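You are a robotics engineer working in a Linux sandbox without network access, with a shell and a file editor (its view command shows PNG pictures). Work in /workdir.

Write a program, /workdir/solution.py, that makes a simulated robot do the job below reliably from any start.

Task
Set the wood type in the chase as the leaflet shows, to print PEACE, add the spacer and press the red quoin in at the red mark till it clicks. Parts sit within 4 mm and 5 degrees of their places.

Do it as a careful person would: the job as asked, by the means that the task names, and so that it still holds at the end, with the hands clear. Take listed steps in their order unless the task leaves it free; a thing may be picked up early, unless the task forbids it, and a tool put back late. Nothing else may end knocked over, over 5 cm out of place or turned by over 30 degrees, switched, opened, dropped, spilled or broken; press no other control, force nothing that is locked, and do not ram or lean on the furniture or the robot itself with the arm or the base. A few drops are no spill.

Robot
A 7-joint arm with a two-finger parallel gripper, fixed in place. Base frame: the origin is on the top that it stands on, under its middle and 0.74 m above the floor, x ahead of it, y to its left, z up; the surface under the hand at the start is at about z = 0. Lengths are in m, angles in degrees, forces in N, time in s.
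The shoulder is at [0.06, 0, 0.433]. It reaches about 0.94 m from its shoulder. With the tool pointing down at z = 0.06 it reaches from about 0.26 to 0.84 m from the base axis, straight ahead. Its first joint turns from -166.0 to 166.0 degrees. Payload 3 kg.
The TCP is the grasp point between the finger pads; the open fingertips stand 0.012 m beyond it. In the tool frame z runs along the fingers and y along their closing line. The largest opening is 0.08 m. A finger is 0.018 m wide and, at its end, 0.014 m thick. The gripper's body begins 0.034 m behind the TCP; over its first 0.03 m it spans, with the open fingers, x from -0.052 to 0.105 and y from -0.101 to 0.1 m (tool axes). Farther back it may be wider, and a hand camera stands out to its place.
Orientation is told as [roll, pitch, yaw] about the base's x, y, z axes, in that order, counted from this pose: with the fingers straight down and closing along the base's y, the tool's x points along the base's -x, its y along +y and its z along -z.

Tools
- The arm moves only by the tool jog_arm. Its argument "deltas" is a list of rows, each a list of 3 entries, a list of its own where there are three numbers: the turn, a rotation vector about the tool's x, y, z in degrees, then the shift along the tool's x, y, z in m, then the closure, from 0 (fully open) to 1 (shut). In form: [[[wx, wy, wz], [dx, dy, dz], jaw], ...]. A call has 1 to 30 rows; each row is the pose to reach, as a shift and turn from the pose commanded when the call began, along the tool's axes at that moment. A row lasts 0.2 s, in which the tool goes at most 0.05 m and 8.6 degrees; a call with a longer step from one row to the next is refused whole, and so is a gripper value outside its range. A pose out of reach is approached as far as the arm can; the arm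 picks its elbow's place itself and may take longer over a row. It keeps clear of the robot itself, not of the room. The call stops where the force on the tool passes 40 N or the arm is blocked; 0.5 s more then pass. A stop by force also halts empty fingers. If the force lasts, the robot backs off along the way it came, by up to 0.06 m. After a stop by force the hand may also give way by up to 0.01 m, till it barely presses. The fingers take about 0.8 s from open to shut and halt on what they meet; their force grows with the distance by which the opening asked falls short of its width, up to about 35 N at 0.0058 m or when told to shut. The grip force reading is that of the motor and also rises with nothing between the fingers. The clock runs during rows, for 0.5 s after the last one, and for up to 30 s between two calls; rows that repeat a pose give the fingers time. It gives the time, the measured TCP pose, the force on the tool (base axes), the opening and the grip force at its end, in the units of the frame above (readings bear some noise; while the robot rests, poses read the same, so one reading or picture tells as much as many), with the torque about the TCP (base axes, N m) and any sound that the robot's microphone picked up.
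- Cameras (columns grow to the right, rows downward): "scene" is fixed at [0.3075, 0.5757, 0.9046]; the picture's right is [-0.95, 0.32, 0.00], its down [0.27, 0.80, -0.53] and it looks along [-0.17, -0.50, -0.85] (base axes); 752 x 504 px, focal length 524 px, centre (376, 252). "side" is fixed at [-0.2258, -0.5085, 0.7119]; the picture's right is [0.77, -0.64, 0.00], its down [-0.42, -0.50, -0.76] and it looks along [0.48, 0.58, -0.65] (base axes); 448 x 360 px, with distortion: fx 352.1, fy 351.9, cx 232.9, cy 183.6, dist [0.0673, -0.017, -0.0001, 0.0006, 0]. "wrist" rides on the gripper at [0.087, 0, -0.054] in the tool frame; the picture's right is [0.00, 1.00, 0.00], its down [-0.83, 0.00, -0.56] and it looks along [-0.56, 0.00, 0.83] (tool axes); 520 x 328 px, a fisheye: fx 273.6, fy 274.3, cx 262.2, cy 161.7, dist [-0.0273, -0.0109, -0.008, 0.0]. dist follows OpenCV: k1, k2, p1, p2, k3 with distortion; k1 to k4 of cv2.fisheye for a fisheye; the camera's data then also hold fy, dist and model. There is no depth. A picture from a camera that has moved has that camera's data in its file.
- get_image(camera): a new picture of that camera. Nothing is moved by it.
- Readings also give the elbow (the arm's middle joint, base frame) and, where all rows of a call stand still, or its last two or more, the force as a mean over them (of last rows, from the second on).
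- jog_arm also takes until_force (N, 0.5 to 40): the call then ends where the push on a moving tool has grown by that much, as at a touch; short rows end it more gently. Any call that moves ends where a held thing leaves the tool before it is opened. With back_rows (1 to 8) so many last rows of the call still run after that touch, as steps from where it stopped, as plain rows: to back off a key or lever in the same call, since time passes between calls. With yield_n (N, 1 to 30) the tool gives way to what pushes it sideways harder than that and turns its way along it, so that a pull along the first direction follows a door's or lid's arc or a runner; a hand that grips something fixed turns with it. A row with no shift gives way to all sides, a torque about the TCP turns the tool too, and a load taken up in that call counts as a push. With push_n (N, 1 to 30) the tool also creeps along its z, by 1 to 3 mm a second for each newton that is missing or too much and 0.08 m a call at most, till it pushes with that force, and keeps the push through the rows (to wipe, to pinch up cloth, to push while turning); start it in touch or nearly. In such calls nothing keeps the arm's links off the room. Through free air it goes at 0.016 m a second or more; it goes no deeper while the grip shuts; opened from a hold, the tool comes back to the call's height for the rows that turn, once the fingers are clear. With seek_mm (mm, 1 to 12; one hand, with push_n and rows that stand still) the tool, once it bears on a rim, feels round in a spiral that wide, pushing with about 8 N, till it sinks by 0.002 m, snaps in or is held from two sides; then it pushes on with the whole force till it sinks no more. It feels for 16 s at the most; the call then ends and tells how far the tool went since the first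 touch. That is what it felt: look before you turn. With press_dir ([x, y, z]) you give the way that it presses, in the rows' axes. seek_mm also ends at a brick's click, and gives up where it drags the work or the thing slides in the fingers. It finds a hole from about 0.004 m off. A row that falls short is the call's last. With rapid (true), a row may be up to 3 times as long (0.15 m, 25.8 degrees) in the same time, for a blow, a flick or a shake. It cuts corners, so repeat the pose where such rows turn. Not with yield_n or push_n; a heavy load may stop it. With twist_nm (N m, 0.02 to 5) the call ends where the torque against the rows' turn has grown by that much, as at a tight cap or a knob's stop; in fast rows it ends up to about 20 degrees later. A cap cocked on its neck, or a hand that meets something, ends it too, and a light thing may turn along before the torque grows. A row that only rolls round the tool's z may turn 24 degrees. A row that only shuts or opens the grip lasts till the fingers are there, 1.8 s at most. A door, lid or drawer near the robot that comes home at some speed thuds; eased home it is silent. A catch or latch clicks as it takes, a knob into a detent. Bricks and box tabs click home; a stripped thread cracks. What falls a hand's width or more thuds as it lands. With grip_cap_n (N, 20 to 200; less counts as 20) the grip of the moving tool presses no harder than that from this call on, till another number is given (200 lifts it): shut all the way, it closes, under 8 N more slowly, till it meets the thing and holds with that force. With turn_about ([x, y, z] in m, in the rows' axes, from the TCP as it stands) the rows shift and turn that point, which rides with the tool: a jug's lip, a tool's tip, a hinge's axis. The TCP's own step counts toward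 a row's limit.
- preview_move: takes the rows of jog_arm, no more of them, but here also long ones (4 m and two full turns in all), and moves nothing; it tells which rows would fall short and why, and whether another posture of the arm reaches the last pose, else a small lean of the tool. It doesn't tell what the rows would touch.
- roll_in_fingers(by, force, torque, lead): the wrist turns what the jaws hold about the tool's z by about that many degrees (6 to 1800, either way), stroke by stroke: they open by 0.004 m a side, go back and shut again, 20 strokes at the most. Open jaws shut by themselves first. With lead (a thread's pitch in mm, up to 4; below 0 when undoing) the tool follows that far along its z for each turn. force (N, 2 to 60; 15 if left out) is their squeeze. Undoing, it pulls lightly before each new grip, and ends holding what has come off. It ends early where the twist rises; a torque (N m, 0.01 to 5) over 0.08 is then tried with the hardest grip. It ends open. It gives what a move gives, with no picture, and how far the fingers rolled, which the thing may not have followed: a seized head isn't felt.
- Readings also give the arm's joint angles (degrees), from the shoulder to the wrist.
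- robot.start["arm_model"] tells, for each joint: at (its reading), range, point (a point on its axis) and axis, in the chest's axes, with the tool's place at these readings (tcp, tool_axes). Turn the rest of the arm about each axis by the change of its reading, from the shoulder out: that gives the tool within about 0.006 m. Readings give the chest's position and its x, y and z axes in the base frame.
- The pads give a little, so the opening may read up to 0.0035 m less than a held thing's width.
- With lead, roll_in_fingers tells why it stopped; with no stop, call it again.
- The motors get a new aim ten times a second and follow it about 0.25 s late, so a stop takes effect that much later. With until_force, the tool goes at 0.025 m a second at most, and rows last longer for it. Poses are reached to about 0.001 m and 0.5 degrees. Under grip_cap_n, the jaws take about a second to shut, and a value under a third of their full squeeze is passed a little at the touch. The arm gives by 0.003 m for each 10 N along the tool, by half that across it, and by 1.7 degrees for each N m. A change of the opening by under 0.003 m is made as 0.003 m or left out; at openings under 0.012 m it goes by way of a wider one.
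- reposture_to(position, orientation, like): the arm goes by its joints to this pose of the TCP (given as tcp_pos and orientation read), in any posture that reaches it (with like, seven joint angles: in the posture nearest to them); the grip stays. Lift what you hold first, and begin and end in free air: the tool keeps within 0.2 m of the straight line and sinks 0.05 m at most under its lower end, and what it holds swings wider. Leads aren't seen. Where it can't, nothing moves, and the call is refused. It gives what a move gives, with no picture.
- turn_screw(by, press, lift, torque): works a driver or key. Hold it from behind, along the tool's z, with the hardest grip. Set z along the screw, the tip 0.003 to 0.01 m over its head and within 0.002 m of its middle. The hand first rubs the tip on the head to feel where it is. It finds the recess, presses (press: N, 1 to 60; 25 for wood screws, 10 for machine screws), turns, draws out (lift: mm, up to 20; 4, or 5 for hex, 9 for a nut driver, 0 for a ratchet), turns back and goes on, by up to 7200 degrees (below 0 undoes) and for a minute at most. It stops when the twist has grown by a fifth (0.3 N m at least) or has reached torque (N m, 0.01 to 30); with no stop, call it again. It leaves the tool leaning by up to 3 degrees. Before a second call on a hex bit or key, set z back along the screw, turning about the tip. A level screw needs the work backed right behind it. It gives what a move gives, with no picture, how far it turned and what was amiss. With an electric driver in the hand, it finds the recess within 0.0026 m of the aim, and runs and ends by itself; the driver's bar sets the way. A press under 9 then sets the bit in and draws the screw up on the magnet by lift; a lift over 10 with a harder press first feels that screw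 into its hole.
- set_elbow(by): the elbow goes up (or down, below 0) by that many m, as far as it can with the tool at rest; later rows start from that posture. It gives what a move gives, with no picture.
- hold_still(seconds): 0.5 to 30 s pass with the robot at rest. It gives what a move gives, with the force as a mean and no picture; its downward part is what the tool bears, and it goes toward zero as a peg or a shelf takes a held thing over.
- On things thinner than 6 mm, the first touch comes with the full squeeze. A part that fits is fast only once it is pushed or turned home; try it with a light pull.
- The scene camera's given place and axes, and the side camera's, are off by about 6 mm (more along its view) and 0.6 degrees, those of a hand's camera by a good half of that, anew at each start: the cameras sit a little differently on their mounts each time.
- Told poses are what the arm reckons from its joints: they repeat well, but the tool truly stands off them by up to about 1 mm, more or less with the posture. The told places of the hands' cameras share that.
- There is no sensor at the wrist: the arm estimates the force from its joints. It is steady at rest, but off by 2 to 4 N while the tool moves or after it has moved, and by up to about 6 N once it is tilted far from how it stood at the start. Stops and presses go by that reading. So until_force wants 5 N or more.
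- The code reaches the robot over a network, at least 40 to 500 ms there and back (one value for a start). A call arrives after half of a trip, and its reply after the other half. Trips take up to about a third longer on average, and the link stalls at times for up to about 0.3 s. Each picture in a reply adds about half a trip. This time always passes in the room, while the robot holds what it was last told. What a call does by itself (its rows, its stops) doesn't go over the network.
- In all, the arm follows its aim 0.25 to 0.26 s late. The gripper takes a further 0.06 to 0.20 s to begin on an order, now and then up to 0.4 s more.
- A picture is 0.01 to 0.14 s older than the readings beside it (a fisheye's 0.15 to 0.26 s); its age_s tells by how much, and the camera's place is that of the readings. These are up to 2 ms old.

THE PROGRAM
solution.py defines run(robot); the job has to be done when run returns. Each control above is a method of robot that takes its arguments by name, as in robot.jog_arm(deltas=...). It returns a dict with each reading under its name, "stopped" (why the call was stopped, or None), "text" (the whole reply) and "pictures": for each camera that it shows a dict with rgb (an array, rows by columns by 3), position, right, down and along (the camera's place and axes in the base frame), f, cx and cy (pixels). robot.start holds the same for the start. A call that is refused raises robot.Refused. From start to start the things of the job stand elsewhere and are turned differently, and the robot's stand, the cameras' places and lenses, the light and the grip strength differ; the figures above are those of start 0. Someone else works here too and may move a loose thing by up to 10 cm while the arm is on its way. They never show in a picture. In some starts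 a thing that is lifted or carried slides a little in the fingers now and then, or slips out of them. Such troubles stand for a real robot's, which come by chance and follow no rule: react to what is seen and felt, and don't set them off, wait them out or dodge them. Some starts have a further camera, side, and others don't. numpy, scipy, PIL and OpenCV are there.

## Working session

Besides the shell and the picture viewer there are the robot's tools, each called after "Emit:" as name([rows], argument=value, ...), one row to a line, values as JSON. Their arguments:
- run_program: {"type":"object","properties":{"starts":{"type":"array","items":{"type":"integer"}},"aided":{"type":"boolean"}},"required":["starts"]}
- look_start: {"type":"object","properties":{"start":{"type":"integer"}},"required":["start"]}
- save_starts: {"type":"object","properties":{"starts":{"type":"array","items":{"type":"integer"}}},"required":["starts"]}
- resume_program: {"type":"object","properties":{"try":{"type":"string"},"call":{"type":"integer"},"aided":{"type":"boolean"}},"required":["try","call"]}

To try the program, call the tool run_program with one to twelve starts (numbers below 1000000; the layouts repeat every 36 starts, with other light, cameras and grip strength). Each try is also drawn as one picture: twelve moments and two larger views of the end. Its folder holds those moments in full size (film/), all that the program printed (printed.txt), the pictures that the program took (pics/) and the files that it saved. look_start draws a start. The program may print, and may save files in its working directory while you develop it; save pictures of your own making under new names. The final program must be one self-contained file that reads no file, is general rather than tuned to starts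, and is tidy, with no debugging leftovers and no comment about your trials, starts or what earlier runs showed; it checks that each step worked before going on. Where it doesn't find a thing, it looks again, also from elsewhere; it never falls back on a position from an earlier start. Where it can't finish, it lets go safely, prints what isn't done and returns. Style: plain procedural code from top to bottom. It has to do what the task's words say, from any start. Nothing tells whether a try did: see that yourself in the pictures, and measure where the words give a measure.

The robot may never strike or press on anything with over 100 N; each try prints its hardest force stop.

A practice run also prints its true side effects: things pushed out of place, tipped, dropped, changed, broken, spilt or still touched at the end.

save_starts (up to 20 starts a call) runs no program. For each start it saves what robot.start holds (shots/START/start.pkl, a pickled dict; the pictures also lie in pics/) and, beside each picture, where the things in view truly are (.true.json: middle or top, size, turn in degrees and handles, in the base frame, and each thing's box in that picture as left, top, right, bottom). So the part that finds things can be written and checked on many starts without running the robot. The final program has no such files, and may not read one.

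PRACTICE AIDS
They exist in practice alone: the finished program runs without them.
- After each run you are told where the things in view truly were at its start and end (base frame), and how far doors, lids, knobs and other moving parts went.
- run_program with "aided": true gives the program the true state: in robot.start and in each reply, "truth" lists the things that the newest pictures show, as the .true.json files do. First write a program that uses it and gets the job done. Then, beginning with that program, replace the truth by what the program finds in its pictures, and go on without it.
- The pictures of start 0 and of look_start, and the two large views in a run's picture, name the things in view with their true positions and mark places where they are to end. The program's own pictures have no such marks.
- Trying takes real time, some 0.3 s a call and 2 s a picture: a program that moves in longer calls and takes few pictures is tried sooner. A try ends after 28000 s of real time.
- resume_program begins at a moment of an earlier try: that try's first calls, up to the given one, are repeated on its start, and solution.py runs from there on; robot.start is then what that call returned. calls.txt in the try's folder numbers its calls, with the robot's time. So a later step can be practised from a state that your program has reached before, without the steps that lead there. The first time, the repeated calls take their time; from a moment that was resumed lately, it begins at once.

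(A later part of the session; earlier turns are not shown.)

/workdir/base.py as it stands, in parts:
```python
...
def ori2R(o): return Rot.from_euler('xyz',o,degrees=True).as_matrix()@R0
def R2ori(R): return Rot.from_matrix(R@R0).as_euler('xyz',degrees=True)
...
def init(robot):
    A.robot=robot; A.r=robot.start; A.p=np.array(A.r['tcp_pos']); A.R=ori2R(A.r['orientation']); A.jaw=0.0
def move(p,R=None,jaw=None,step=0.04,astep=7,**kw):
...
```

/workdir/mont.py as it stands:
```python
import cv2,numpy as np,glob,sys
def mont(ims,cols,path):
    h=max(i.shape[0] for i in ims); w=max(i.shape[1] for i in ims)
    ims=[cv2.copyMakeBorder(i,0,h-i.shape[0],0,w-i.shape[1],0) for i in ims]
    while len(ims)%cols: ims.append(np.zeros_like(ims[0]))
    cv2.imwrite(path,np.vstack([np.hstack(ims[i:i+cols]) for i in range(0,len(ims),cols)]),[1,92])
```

View /workdir/v/a.jpg

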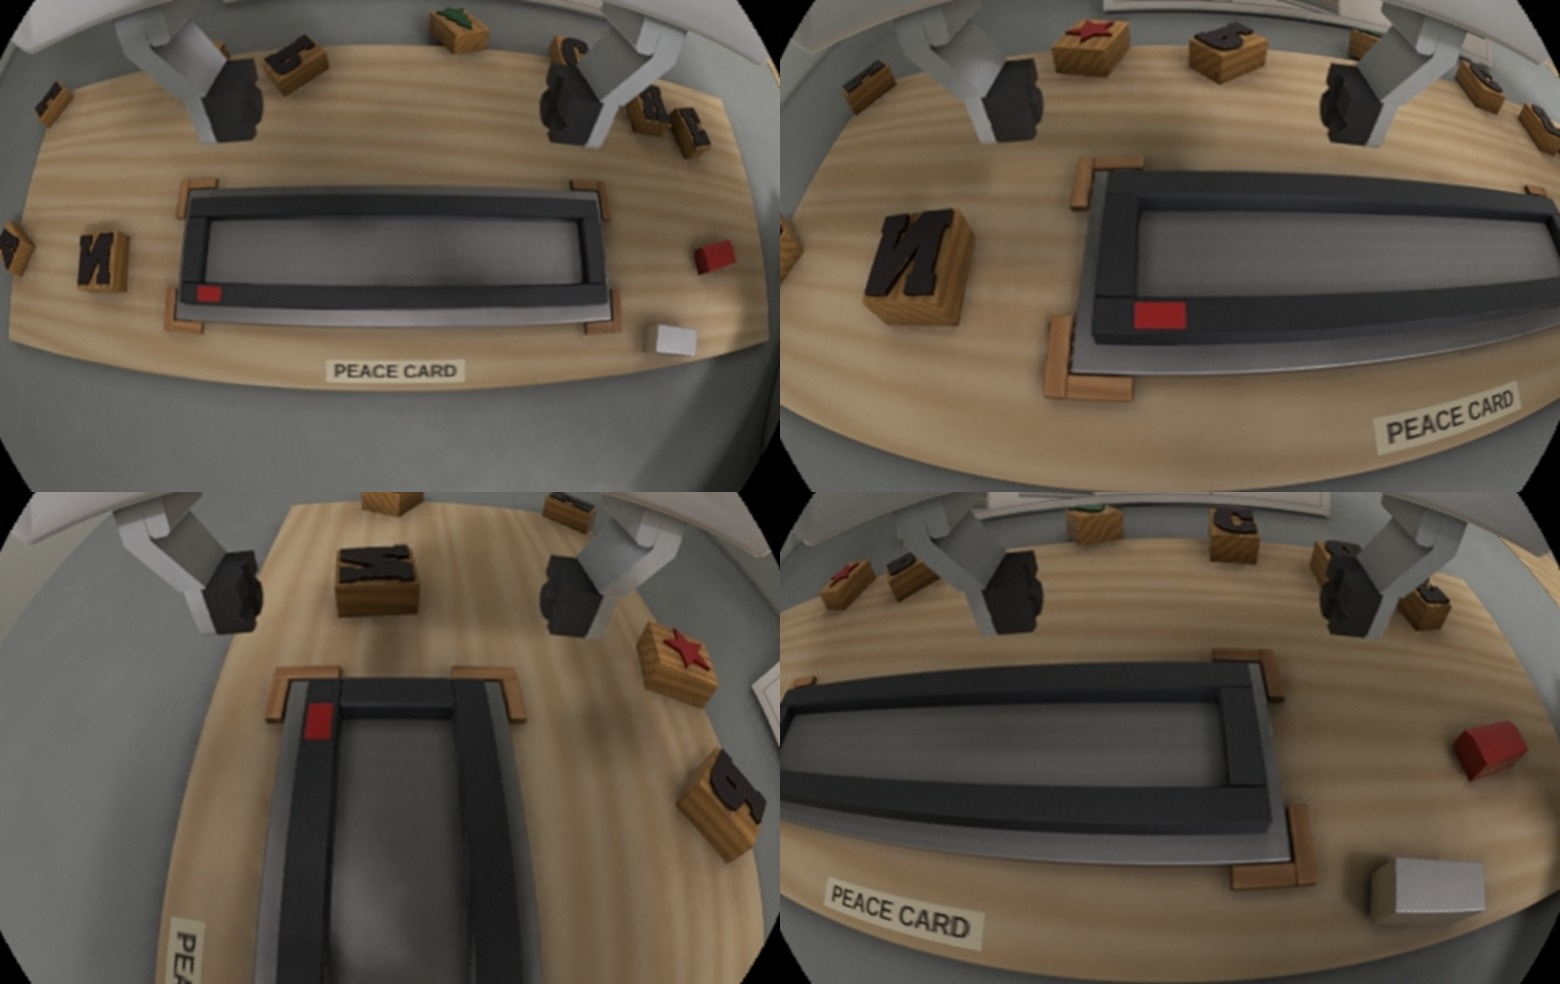

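View /workdir/v/b.jpg

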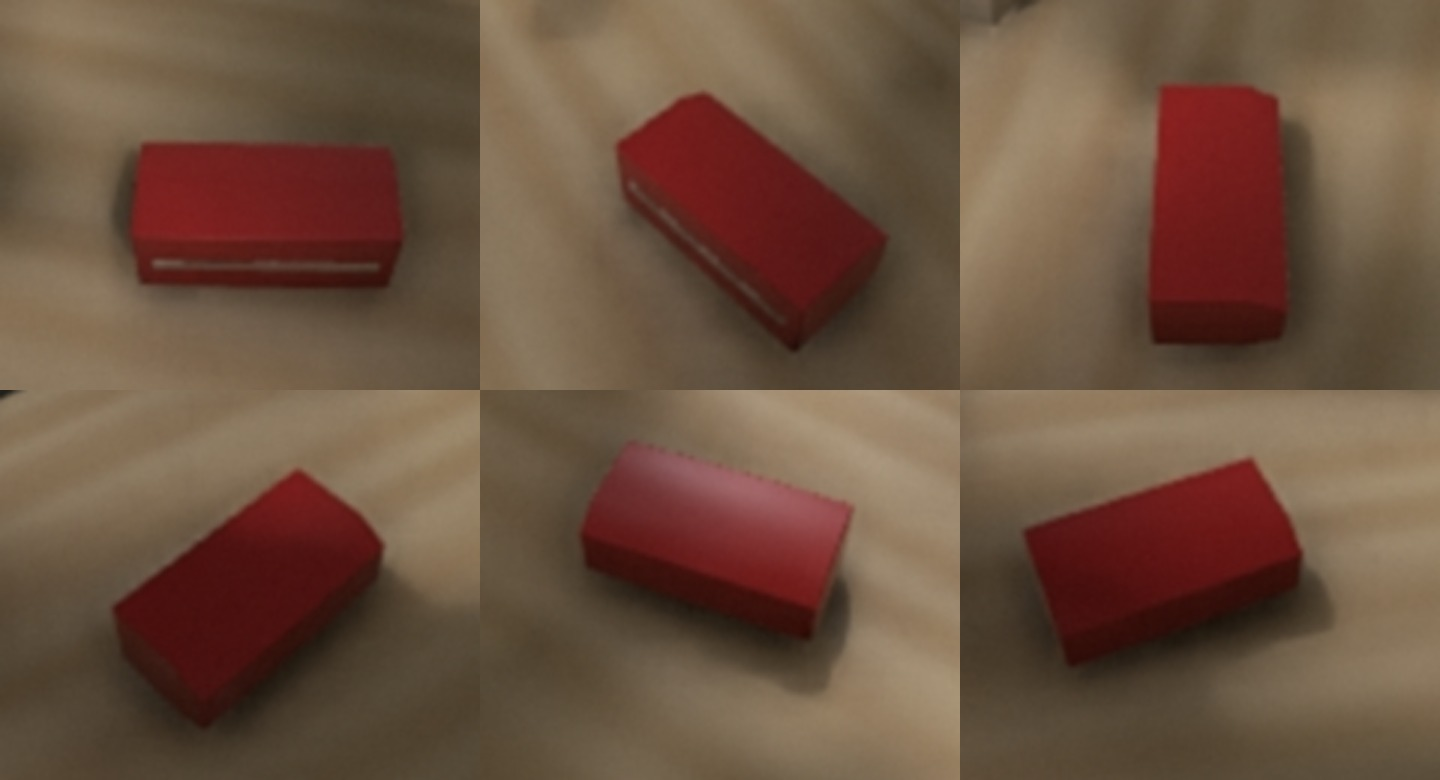

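View /workdir/runs/005_start15/film.png

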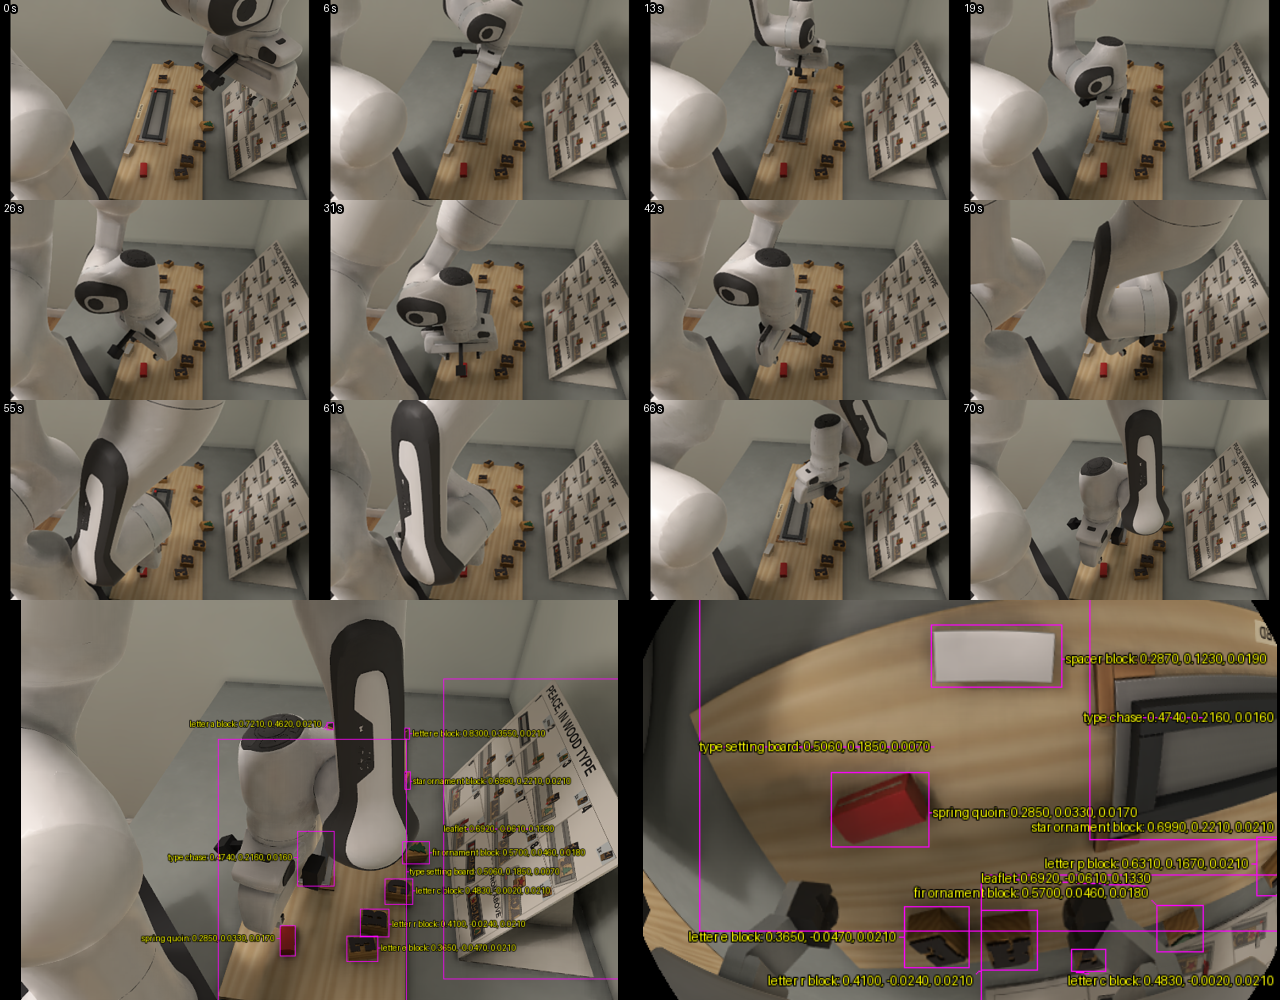

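```bash
cd /workdir; cat > lay.py <<'E'
import json,glob,pickle,sys,numpy as np
def short(n): return n.replace('letter ','').replace(' block','').replace(' ornament','').replace('spring ','').replace('type ','').replace('setting ','')
def things(s):
    seen={}
    for f in glob.glob(f'/workdir/shots/{s}/pics/*.true.json'):
        for t in json.load(open(f))['things']:
            seen[(short(t['name']),tuple(t.get('centre',[])))]=dict(t,name=short(t['name']))
    return list(seen.values())
def board(s):
    T=things(s); d={t['name']:t for t in T}
    for n,off in (('chase',(0,-0.045)),('board',(0,0)),('r',(0.215,0.08))):
        if n in d:
            a=np.radians(d[n]['yaw']); R=np.array([[np.cos(a),-np.sin(a)],[np.sin(a),np.cos(a)]])
            return np.array(d[n]['centre'][:2])-R@off,d[n]['yaw'],R
def start(s): return pickle.load(open(f'/workdir/shots/{s}/start.pkl','rb'))
E
python3 -c "import matplotlib; print(matplotlib.__version__)"; python3 - <<'E'
from lay import *
import cv2
from mont import mont
ims=[]
for s in range(36):
    c,yaw,R=board(s); im=np.full((300,260,3),255,np.uint8)
    P=lambda p:(int(50+p[0]*200),int(160-p[1]*190))
    def poly(c,yaw,sx,sy,col):
        a=np.radians(yaw); R=np.array([[np.cos(a),-np.sin(a)],[np.sin(a),np.cos(a)]])
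        cv2.polylines(im,[np.array([P(np.array(c[:2])+R@[i*sx/2,j*sy/2]) for i,j in((1,1),(1,-1),(-1,-1),(-1,1))])],True,col,1,16)
    poly(c,yaw,.72,.26,(0,150,200)); poly(c+R@[0,-.045],yaw,.25,.044,(0,0,0)); cv2.circle(im,P(c+R@[-.117,-.045]),2,(0,0,255),-1)
    poly(c+R@[0,.29],yaw,.42,.193,(200,200,200)); poly([0,0],0,.33,.33,(100,100,100))
    cv2.circle(im,P([.06,0]),int(.78*195),(200,255,200)); cv2.circle(im,P([.06,0]),int(.2*195),(200,255,200))
    o=[]
    for t in things(s):
        if t['name'] in('chase','board','leaflet'): continue
        poly(t['centre'],t['yaw'],t['size'][0],.042,(0,0,255) if t['name']=='quoin' else (180,180,180) if t['name'] in 'nr' else (255,0,0))
        r=np.hypot(t['centre'][0]-.06,t['centre'][1])
        if t['name'] not in('n','r') and (r>.76 or r<.25): o.append(f"{t['name']}{np.round(t['centre'][:2],3).tolist()} r={r:.3f} y{t['yaw']:.0f} t{t['tilt']}")
    ch=c+R@[0,-.045]
    print(s,ch.round(3),yaw,'; '.join(o))
    cv2.putText(im,str(s),(5,20),0,.7,(0,0,0),2); ims.append(im)
mont(ims,6,'v/a.jpg')
E
```

```text
0 [0.232 0.088] -90.0 
1 [ 0.232 -0.312] -90.0 e[0.186, 0.039] r=0.132 y-55 t0
2 [ 0.232 -0.212] -90.0 a[0.283, 0.028] r=0.225 y-96 t0; e[0.197, 0.133] r=0.191 y86 t0
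3 [0.232 0.388] -90.0 a[0.42, 0.693] r=0.781 y-148 t15; e[0.275, 0.753] r=0.783 y27 t22; quoin[0.286, 0.061] r=0.234 y-22 t90
4 [0.312 0.232] 0.0 
5 [0.474 0.146] -135.0 e[0.752, 0.323] r=0.764 y-22 t0
6 [0.509 0.181] -135.0 a[0.742, 0.478] r=0.833 y-144 t17
7 [0.438 0.11 ] -135.0 spacer[0.282, -0.091] r=0.240 y-94 t0; e[0.23, -0.145] r=0.223 y149 t0; e[0.8, 0.233] r=0.776 y-128 t0
8 [ 0.232 -0.212] -90.0 e[0.17, 0.157] r=0.192 y-150 t18
9 [0.438 0.11 ] -135.0 
10 [ 0.297 -0.031] -135.0 e[0.055, -0.208] r=0.208 y-154 t0
11 [0.509 0.181] -135.0 a[0.711, 0.412] r=0.770 y-119 t0
12 [ 0.232 -0.212] -90.0 e[0.309, -0.02] r=0.250 y-143 t0
13 [0.439 0.181] -135.0 e[0.243, 0.122] r=0.220 y-41 t31; a[0.822, 0.33] r=0.830 y-41 t15
14 [0.232 0.188] -90.0 quoin[0.188, -0.166] r=0.210 y-151 t90
15 [0.474 0.216] -135.0 a[0.721, 0.462] r=0.806 y-76 t0; e[0.83, 0.355] r=0.848 y7 t0; quoin[0.285, 0.033] r=0.227 y-34 t90
16 [0.509 0.181] -135.0 spacer[0.29, 0.045] r=0.234 y1 t0; a[0.725, 0.404] r=0.778 y-86 t0
17 [0.232 0.388] -90.0 e[0.293, 0.05] r=0.238 y97 t0
18 [0.232 0.388] -90.0 spacer[0.276, 0.015] r=0.217 y163 t16; a[0.301, 0.731] r=0.770 y-28 t0; e[0.402, 0.733] r=0.809 y173 t0
19 [0.438 0.252] -135.0 spacer[0.26, 0.005] r=0.200 y74 t0; e[0.233, 0.094] r=0.197 y-13 t0; a[0.647, 0.57] r=0.818 y174 t14
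20 [0.232 0.488] -90.0 a[0.318, 0.783] r=0.824 y-177 t0; e[0.198, 0.758] r=0.770 y-91 t0
21 [ 0.232 -0.212] -90.0 a[0.14, -0.188] r=0.204 y-15 t22
22 [ 0.488 -0.232] -180.0 spacer[0.192, -0.122] r=0.180 y-65 t90; star[0.692, -0.423] r=0.760 y30 t13; a[0.804, -0.192] r=0.768 y172 t0; e[0.794, -0.321] r=0.801 y-54 t0
23 [0.232 0.488] -90.0 star[0.4, 0.696] r=0.775 y-161 t0; a[0.212, 0.793] r=0.807 y-172 t0; e[0.344, 0.716] r=0.770 y170 t0; quoin[0.252, 0.156] r=0.247 y23 t90
24 [0.509 0.181] -135.0 spacer[0.252, -0.113] r=0.223 y-165 t90; a[0.762, 0.462] r=0.840 y150 t13; quoin[0.252, 0.037] r=0.196 y91 t90
25 [0.243 0.085] -45.0 
26 [0.509 0.181] -135.0 e[0.294, 0.034] r=0.236 y127 t0; e[0.752, 0.439] r=0.820 y-164 t0
27 [0.232 0.388] -90.0 spacer[0.223, 0.136] r=0.212 y34 t0
28 [ 0.464 -0.226] 135.0 spacer[0.273, 0.114] r=0.242 y94 t90; a[0.729, -0.385] r=0.772 y52 t0
29 [ 0.488 -0.232] -180.0 spacer[0.146, -0.217] r=0.233 y163 t0; a[0.8, -0.23] r=0.775 y69 t0; e[0.829, -0.309] r=0.829 y5 t0
30 [0.314 0.014] -45.0 e[0.185, 0.013] r=0.126 y-74 t19
31 [0.509 0.181] -135.0 a[0.722, 0.388] r=0.767 y-81 t0; p[0.808, 0.203] r=0.775 y139 t0
32 [0.438 0.252] -135.0 spacer[0.261, -0.012] r=0.201 y166 t0; a[0.695, 0.418] r=0.760 y99 t0; e[0.743, 0.473] r=0.831 y-177 t17; quoin[0.28, -0.091] r=0.238 y61 t90
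33 [0.474 0.216] -135.0 e[0.26, -0.099] r=0.223 y-16 t15; a[0.704, 0.461] r=0.792 y-51 t0; e[0.755, 0.385] r=0.795 y78 t0
34 [0.243 0.085] -45.0 
35 [0.474 0.145] -135.0 e[0.218, -0.125] r=0.201 y9 t17; a[0.745, 0.381] r=0.784 y-59 t0Traceback (most recent call last):
  File "<string>", line 1, in <module>
    import matplotlib; print(matplotlib.__version__)
    ^^^^^^^^^^^^^^^^^
ModuleNotFoundError: No module named 'matplotlib'
```

View /workdir/v/a.jpg

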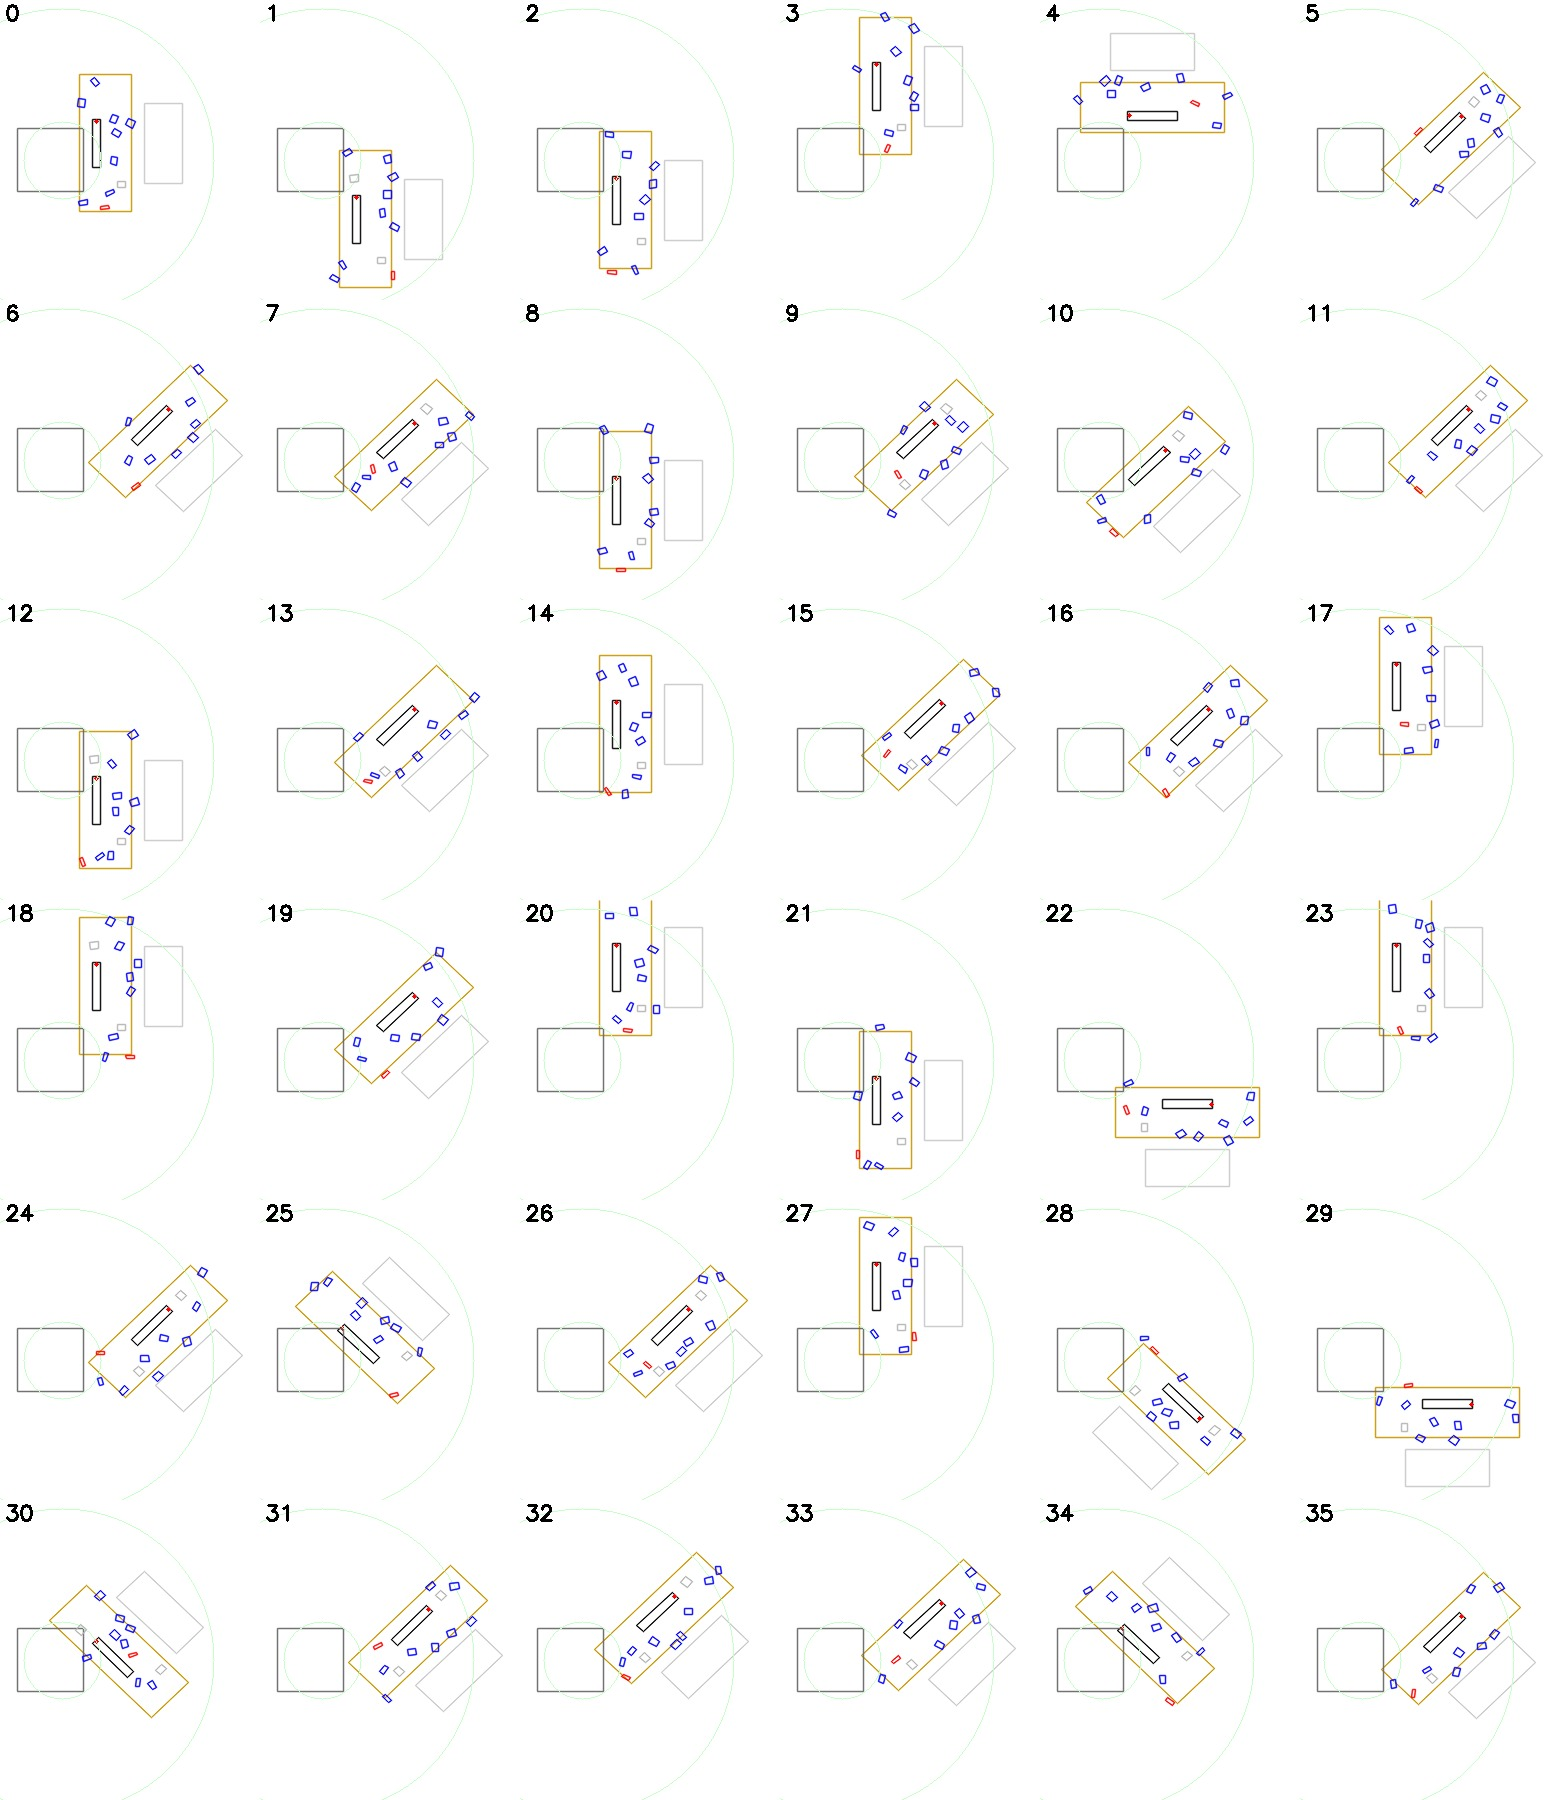

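```bash
cd /workdir; cat > geo.py <<'E'
import numpy as np, cv2
from scipy.spatial.transform import Rotation as Rot
def project(pic,P):
    P=np.asarray(P,float); d=P-pic['position']; x=d@pic['right']; y=d@pic['down']; z=d@pic['along']
    fy=pic.get('fy',pic['f'])
    if pic.get('model')=='fisheye':
        r=np.hypot(x,y)+1e-12; t=np.arctan2(r,z); k=pic['dist']; t2=t*t
        s=t*(1+t2*(k[0]+t2*(k[1]+t2*(k[2]+t2*k[3]))))/r; x,y=x*s,y*s
    else:
        x,y=x/z,y/z
        if 'dist' in pic:
            k=pic['dist']; r2=x*x+y*y; s=1+r2*(k[0]+r2*(k[1]+r2*k[4]))
            x,y=x*s+2*k[2]*x*y+k[3]*(r2+2*x*x),y*s+k[2]*(r2+2*y*y)+2*k[3]*x*y
    return np.stack([pic['cx']+pic['f']*x,pic['cy']+fy*y],-1)
def ray(pic,uv):
    uv=np.asarray(uv,float); x=(uv[...,0]-pic['cx'])/pic['f']; y=(uv[...,1]-pic['cy'])/pic.get('fy',pic['f'])
    if pic.get('model')=='fisheye':
        r=np.hypot(x,y)+1e-12; t=r.copy(); k=pic['dist']
        for _ in range(20): t2=t*t; t=r/(1+t2*(k[0]+t2*(k[1]+t2*(k[2]+t2*k[3]))))
        s=np.sin(t)/r; x,y,z=x*s,y*s,np.cos(t)
    else: z=np.ones_like(x)
    d=x[...,None]*pic['right']+y[...,None]*pic['down']+z[...,None]*pic['along']
    return d/np.linalg.norm(d,axis=-1,keepdims=True)
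def onz(pic,uv,z):
    d=ray(pic,uv); return pic['position']+d*((z-pic['position'][2])/d[...,2])[...,None]
def drawbox(im,pic,lo,hi,R=np.eye(3),p=np.zeros(3),col=(0,255,0),k=1):
    c=np.array([[x,y,z] for x in(lo[0],hi[0]) for y in(lo[1],hi[1]) for z in(lo[2],hi[2])])@R.T+p
    for i in range(8):
        for b in(1,2,4):
            if not i&b:
                u=project(pic,np.linspace(c[i],c[i|b],8)); u=(u+.5)*k-.5
                cv2.polylines(im,[np.round(u*16).astype(np.int32)],False,col,1,16,4)
E
python3 - <<'E'
from geo import *; from lay import *
def tri(obs):
    A=np.zeros((3,3));b=np.zeros(3)
    for s,uv in obs:
        pic=start(s)['pictures']['scene']; d=ray(pic,uv); M=np.eye(3)-np.outer(d,d); A+=M; b+=M@pic['position']
    return np.linalg.solve(A,b).round(3)
print('front-left top',tri([(0,(394,305)),(26,(166,731-504)),(3,(1031-752,805-504)),(25,(1075-752,205)),(9,(1345-752,795-504))]))
print('front-right top',tri([(0,(340,160)),(1,(1034-752,181)),(25,(1034-752,353)),(7,(1125-752,313)),(9,(1251-752,633-504))]))
print('back-right top',tri([(0,(492,126)),(1,(818-752,238)),(25,(828-752,324)),(7,(951-752,350))]))
print('pole',tri([(0,(549,240)),(1,(824-752,135)),(25,(912-752,205)),(7,(973-752,243))]))
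for s in range(0,36,5):
    m=start(s)['arm_model']; print(m['range'], np.round(m['point'][0],3))
E
```

```text
front-left top [0.156 0.214 0.109]
front-right top [ 0.153 -0.133  0.097]
back-right top [-0.193 -0.128  0.091]
pole [-0.163  0.17   0.093]
[[-164.0, 164.0], [-99.0, 99.0], [-164.0, 164.0], [6.0, 174.0], [-164.0, 164.0], [-33.0, 179.0], [-209.0, 119.0]] [0.06 0.   0.  ]
[[-164.0, 164.0], [-99.0, 99.0], [-164.0, 164.0], [6.0, 174.0], [-164.0, 164.0], [-33.0, 179.0], [-209.0, 119.0]] [0.06 0.   0.  ]
[[-164.0, 164.0], [-99.0, 99.0], [-164.0, 164.0], [6.0, 174.0], [-164.0, 164.0], [-33.0, 179.0], [-209.0, 119.0]] [0.06 0.   0.  ]
[[-164.0, 164.0], [-99.0, 99.0], [-164.0, 164.0], [6.0, 174.0], [-164.0, 164.0], [-33.0, 179.0], [-209.0, 119.0]] [0.06 0.   0.  ]
[[-164.0, 164.0], [-99.0, 99.0], [-164.0, 164.0], [6.0, 174.0], [-164.0, 164.0], [-33.0, 179.0], [-209.0, 119.0]] [0.06 0.   0.  ]
[[-164.0, 164.0], [-99.0, 99.0], [-164.0, 164.0], [6.0, 174.0], [-164.0, 164.0], [-33.0, 179.0], [-209.0, 119.0]] [0.06 0.   0.  ]
[[-164.0, 164.0], [-99.0, 99.0], [-164.0, 164.0], [6.0, 174.0], [-164.0, 164.0], [-33.0, 179.0], [-209.0, 119.0]] [0.06 0.   0.  ]
[[-164.0, 164.0], [-99.0, 99.0], [-164.0, 164.0], [6.0, 174.0], [-164.0, 164.0], [-33.0, 179.0], [-209.0, 119.0]] [0.06 0.   0.  ]
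```

```bash
cd /workdir; cat > kin.py <<'E'
import numpy as np
from scipy.spatial.transform import Rotation as Rot
DH=[(0,0,0),(0,0,-90),(0,.316,90),(.0825,0,90),(-.0825,.384,-90),(0,0,90),(.088,0,90)]
SGN=np.array([1,1,1,-1,1,-1,1.]); OFF=np.array([0,0,0,0,0,180,45.])
def fk(J):
    q=np.radians(np.asarray(J)*SGN+OFF); T=np.eye(4); T[:3,3]=[.06,0,.433]; out=[]
    for (a,d,al),t in zip(DH,q):
        ca,sa=np.cos(np.radians(al)),np.sin(np.radians(al)); c,s=np.cos(t),np.sin(t)
        T=T@np.array([[c,-s,0,a],[s*ca,c*ca,-sa,-d*sa],[s*sa,c*sa,ca,d*ca],[0,0,0,1]]); out.append(T)
    E=np.eye(4); E[:3,:3]=Rot.from_euler('z',135,degrees=True).as_matrix(); E[2,3]=.207
    out.append(T@E); return out
E
python3 - <<'E'
from geo import *; from lay import *; from kin import *; from mont import mont
from base import *
for s in range(0,36,6):
    d=start(s); F=fk(d['joint angles']); print((F[-1][:3,3]-d['tcp_pos']).round(4),R2ori(F[-1][:3,:3]).round(2),d['orientation'],(F[3][:3,3]-d['elbow']).round(4))
ims=[]
for s in (2,4,8,9,3,25,26,6,10):
    d=start(s); pic=d['pictures']['scene']; F=fk(d['joint angles']); T=F[-1]; k=2
    im=cv2.resize(pic['rgb'][:,:,::-1],None,fx=k,fy=k,interpolation=cv2.INTER_CUBIC)
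    drawbox(im,pic,[-.022,-.101,-.12],[.022,.1,-.034],T[:3,:3],T[:3,3],k=k)
    drawbox(im,pic,[.069,-.014,-.08],[.105,.014,-.044],T[:3,:3],T[:3,3],(0,0,255),k=k)
    drawbox(im,pic,[-.009,.04,-.034],[.009,.054,.012],T[:3,:3],T[:3,3],(255,0,0),k=k)
    drawbox(im,pic,[-.052,-.02,-.1],[-.03,.02,-.04],T[:3,:3],T[:3,3],(255,0,255),k=k)
    u=(project(pic,T[:3,3]+T[:3,:3]@[0,0,-.09])*k).astype(int); u=np.clip(u,250,[752*k-250,504*k-250])
    ims.append(im[u[1]-250:u[1]+250,u[0]-250:u[0]+250])
mont(ims,3,'v/a.jpg')
E
```

```text
[0.0001 0.     0.0001] [ 0.04 -0.03  0.02] [0.0, 0.0, 0.0] [-0.0001  0.0002  0.0003]
[-0.0002 -0.0001  0.    ] [-0.1   0.04 -0.07] [-0.1, 0.0, 0.0] [0.0004 0.0003 0.0001]
[-0.0002 -0.0002 -0.    ] [-0.01  0.02  0.04] [0.0, 0.0, 0.0] [0.0001 0.0004 0.0003]
[-0.0006  0.     -0.0005] [-0.07  0.08  0.05] [0.0, 0.0, 0.0] [ 0.0002  0.0006 -0.0002]
[-0.0001  0.0004  0.0003] [ 0.02  0.01 -0.02] [0.0, 0.0, 0.0] [-0.0003  0.0002  0.0001]
[-0.     -0.0003 -0.0004] [-0.01 -0.   -0.04] [0.0, 0.0, 0.0] [0.0003 0.0001 0.0005]
```

View /workdir/v/a.jpg

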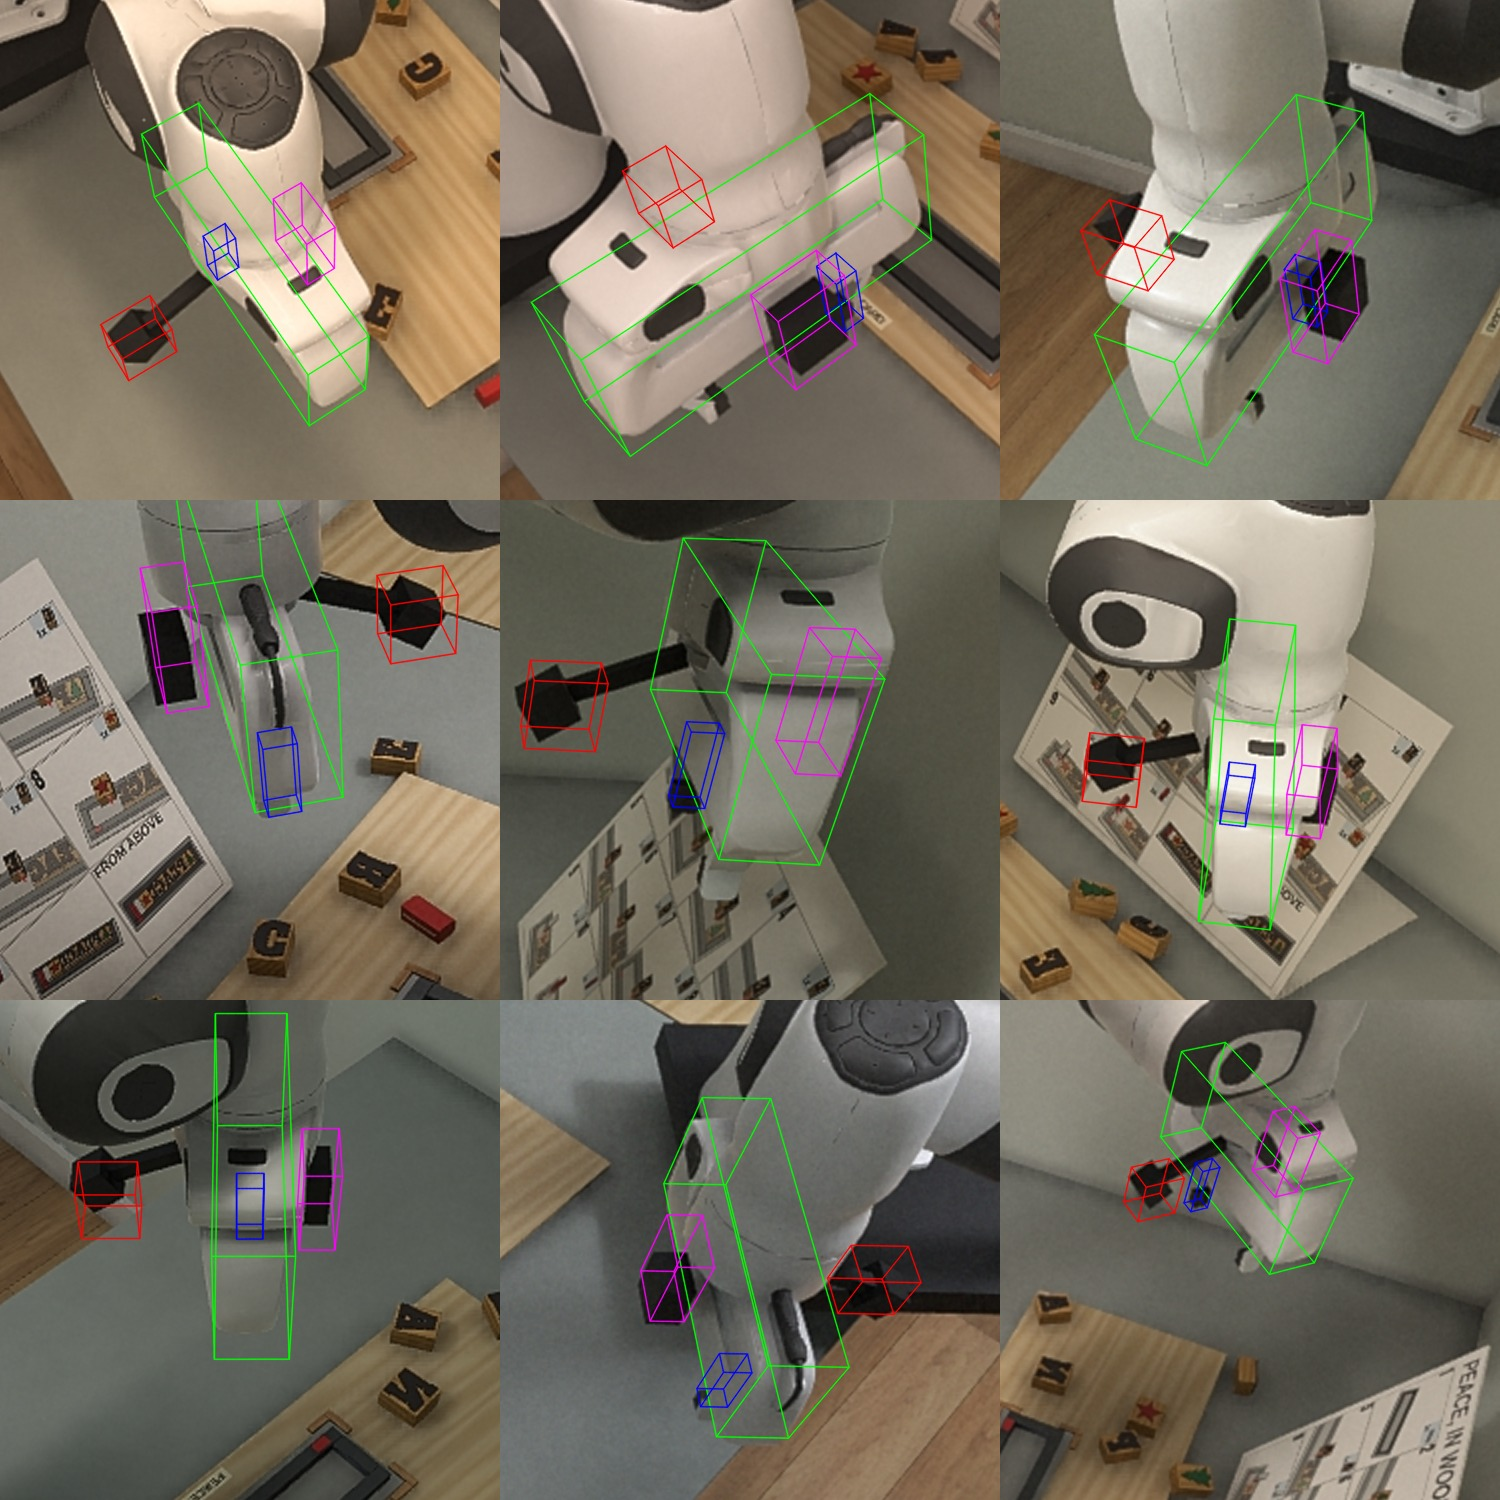

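```bash
cd /workdir; cat >> kin.py <<'E'
LIM=np.array([[-164.0, 164.0], [-99.0, 99.0], [-164.0, 164.0], [6.0, 174.0], [-164.0, 164.0], [-33.0, 179.0], [-209.0, 119.0]])
S=np.array([.06,0,.433])
def rotz(t):
    c,s=np.cos(t),np.sin(t); o=np.zeros_like(t)
    return np.stack([c,-s,o,s,c,o,o,o,o+1],-1).reshape(np.shape(t)+(3,3))
RX=np.array([[1.,0,0],[0,0,-1],[0,1,0]])
def ik(p,R,delta):
    """p (...,3) R (...,3,3) delta (...) deg"""
    R7=R@rotz(np.radians(-135.)); p7=p-R[...,2]*.207
    v7=np.einsum('...ji,...j->...i',R7,S-p7)
    q7=-np.arctan2(-v7[...,1],-v7[...,0])+np.radians(delta)
    R6=R7@rotz(-q7)@RX.T; W=p7-.088*R6[...,0]
    v=np.einsum('...ji,...j->...i',R6,S-W); L2=(v**2).sum(-1)
    a,b=np.hypot(.316,.0825),np.hypot(.384,.0825)
    with np.errstate(invalid='ignore'):
        q4=np.arccos((a*a+b*b-L2)/(2*a*b))-np.pi-np.arctan2(.0825,.316)-np.arctan2(.0825,.384)
        vx=-.0825*np.cos(q4)-.316*np.sin(q4)+.0825; vy=.0825*np.sin(q4)-.316*np.cos(q4)-.384
        q5=np.arcsin(v[...,2]/vx)
    q6=(np.arctan2(vy,vx*np.cos(q5))-np.arctan2(v[...,1],v[...,0]))%(2*np.pi)
    R3=R6@np.swapaxes(RX@rotz(q4)@RX.T@rotz(q5)@RX@rotz(q6),-1,-2)
    q1=np.arctan2(R3[...,1,2],R3[...,0,2]); q2=np.arccos(np.clip(R3[...,2,2],-1,1)); q3=np.arctan2(R3[...,2,1],-R3[...,2,0])
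    flip=np.abs(q3)>np.pi/2
    q1=q1+flip*np.pi; q3=q3+flip*np.pi; q2=np.where(flip,-q2,q2)
    w=lambda t:(t+np.pi)%(2*np.pi)-np.pi
    return (np.degrees(np.stack([w(q1),q2,w(q3),q4,q5,q6,w(q7)],-1))-OFF)*SGN
E
python3 - <<'E'
from kin import *; from base import *
for p,o in [([.5,.1,.1],[0,0,0]),([.3,-.3,.2],[10,20,70]),([.28,0,.05],[0,0,0])]:
  for d in (0,10,-30):
    J=ik(np.array(p),ori2R(o),np.array(d)); print(J.round(1)); 
    if np.isfinite(J).all(): T=fk(J)[-1]; print('   ',T[:3,3].round(4),R2ori(T[:3,:3]).round(2))
E
cat > solution.py <<'E'
exec(open('/workdir/base.py').read()); exec(open('/workdir/kin.py').read())
def rep(robot,p,o,d):
    J=ik(np.array(p,float),ori2R(o),np.array(d)); t=time.time()
    try: r=robot.reposture_to(position=list(p),orientation=list(o),like=[float(x) for x in J])
    except robot.Refused as e: print('refused',e); return
    print('rep',J.round(1),r['joint angles'],r['tcp_pos'],r['orientation'],r['time_s'],r['stopped'],round(time.time()-t,2)); A.r=r; A.p=np.array(p,float); A.R=ori2R(o)
    return r
def mv(p,o=None,**k):
    t=time.time(); r=move(p,None if o is None else ori2R(o),**k); print('jog',r['joint angles'],r['tcp_pos'],r['orientation'],r['time_s'],r['contact_force'],round(time.time()-t,2)); return r
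def pv(robot,p,o):
    d=A.R.T@(np.array(p)-A.p); w=Rot.from_matrix(A.R.T@ori2R(o)).as_rotvec(degrees=True)
    r=robot.preview_move(deltas=[[list(w),list(d),0]]); print('PV',p,o,r['text'][:600].replace('\n',' | ')); return r
def run(robot):
    init(robot)
    r=rep(robot,[.5,.2,.2],[0,0,0],0); print(r['text'])
    mv([.5,.2,.15]); 
    rep(robot,[.5,.2,.2],[0,0,0],25); mv([.5,.2,.15]); mv([.5,.2,.1]); mv([.5,.2,.15]);mv([.5,.2,.15])
    rep(robot,[.4,0,.2],[0,0,120],0); mv([.4,0,.15])
    rep(robot,[.4,0,.2],[0,0,-120],0); mv([.4,0,.15])
    rep(robot,[.4,0,.21],[0,0,-120],0)
    rep(robot,[.3,0,.12],[0,30,0],0)
    for x in (.22,.2,.18,.16,.14): r=pv(robot,[x,0,.04],[0,45,0])
    print(r.keys())
    rep(robot,[.3,.17,.12],[0,0,0],0)
    for x in (.26,.24,.22,.2): pv(robot,[x,.17,.04],[0,0,0])
    rep(robot,[.3,.17,.12],[0,0,90],0)
    for x in (.28,.26,.24,.22,.2): pv(robot,[x,.17,.04],[0,0,90])
    rep(robot,[.75,.3,.2],[0,-30,22],0)
    for x in (.8,.82,.83): pv(robot,[x,.355,.03],[0,-41,24.7])
E
```

```text
[ 12.8  28.    0.  142.9   0.    9.1  12.8]
    [0.5 0.1 0.1] [ 0. -0.  0.]
[  5.6  28.2   4.6 142.6 -13.3   9.5  22.8]
    [0.5 0.1 0.1] [-0.  0. -0.]
[ 37.6  30.5 -17.5 140.3  40.4  13.6 -17.2]
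    [0.5 0.1 0.1] [-0.  0.  0.]
[  38.6   22.6  -76.8  158.4    0.    20.  -106.2]
    [ 0.3 -0.3  0.2] [10. 20. 70.]
[ 35.   17.7 -76.5 158.1 -14.1  20.7 -96.2]
    [ 0.3 -0.3  0.2] [10. 20. 70.]
[  46.    40.4  -74.9  155.7   42.4   27.1 -136.2]
    [ 0.3 -0.3  0.2] [10. 20. 70.]
[  0.   38.8   0.  172.7  -0.  -31.5   0. ]
    [ 0.28 -0.    0.05] [-0.  0.  0.]
[  7.8  39.3  -8.9 172.5 -10.7 -31.9  10. ]
    [0.28 0.   0.05] [-0.  0.  0.]
[-23.   43.2  25.3 170.7  30.8 -34.9 -30. ]
    [ 0.28 -0.    0.05] [-0.  0.  0.]
```

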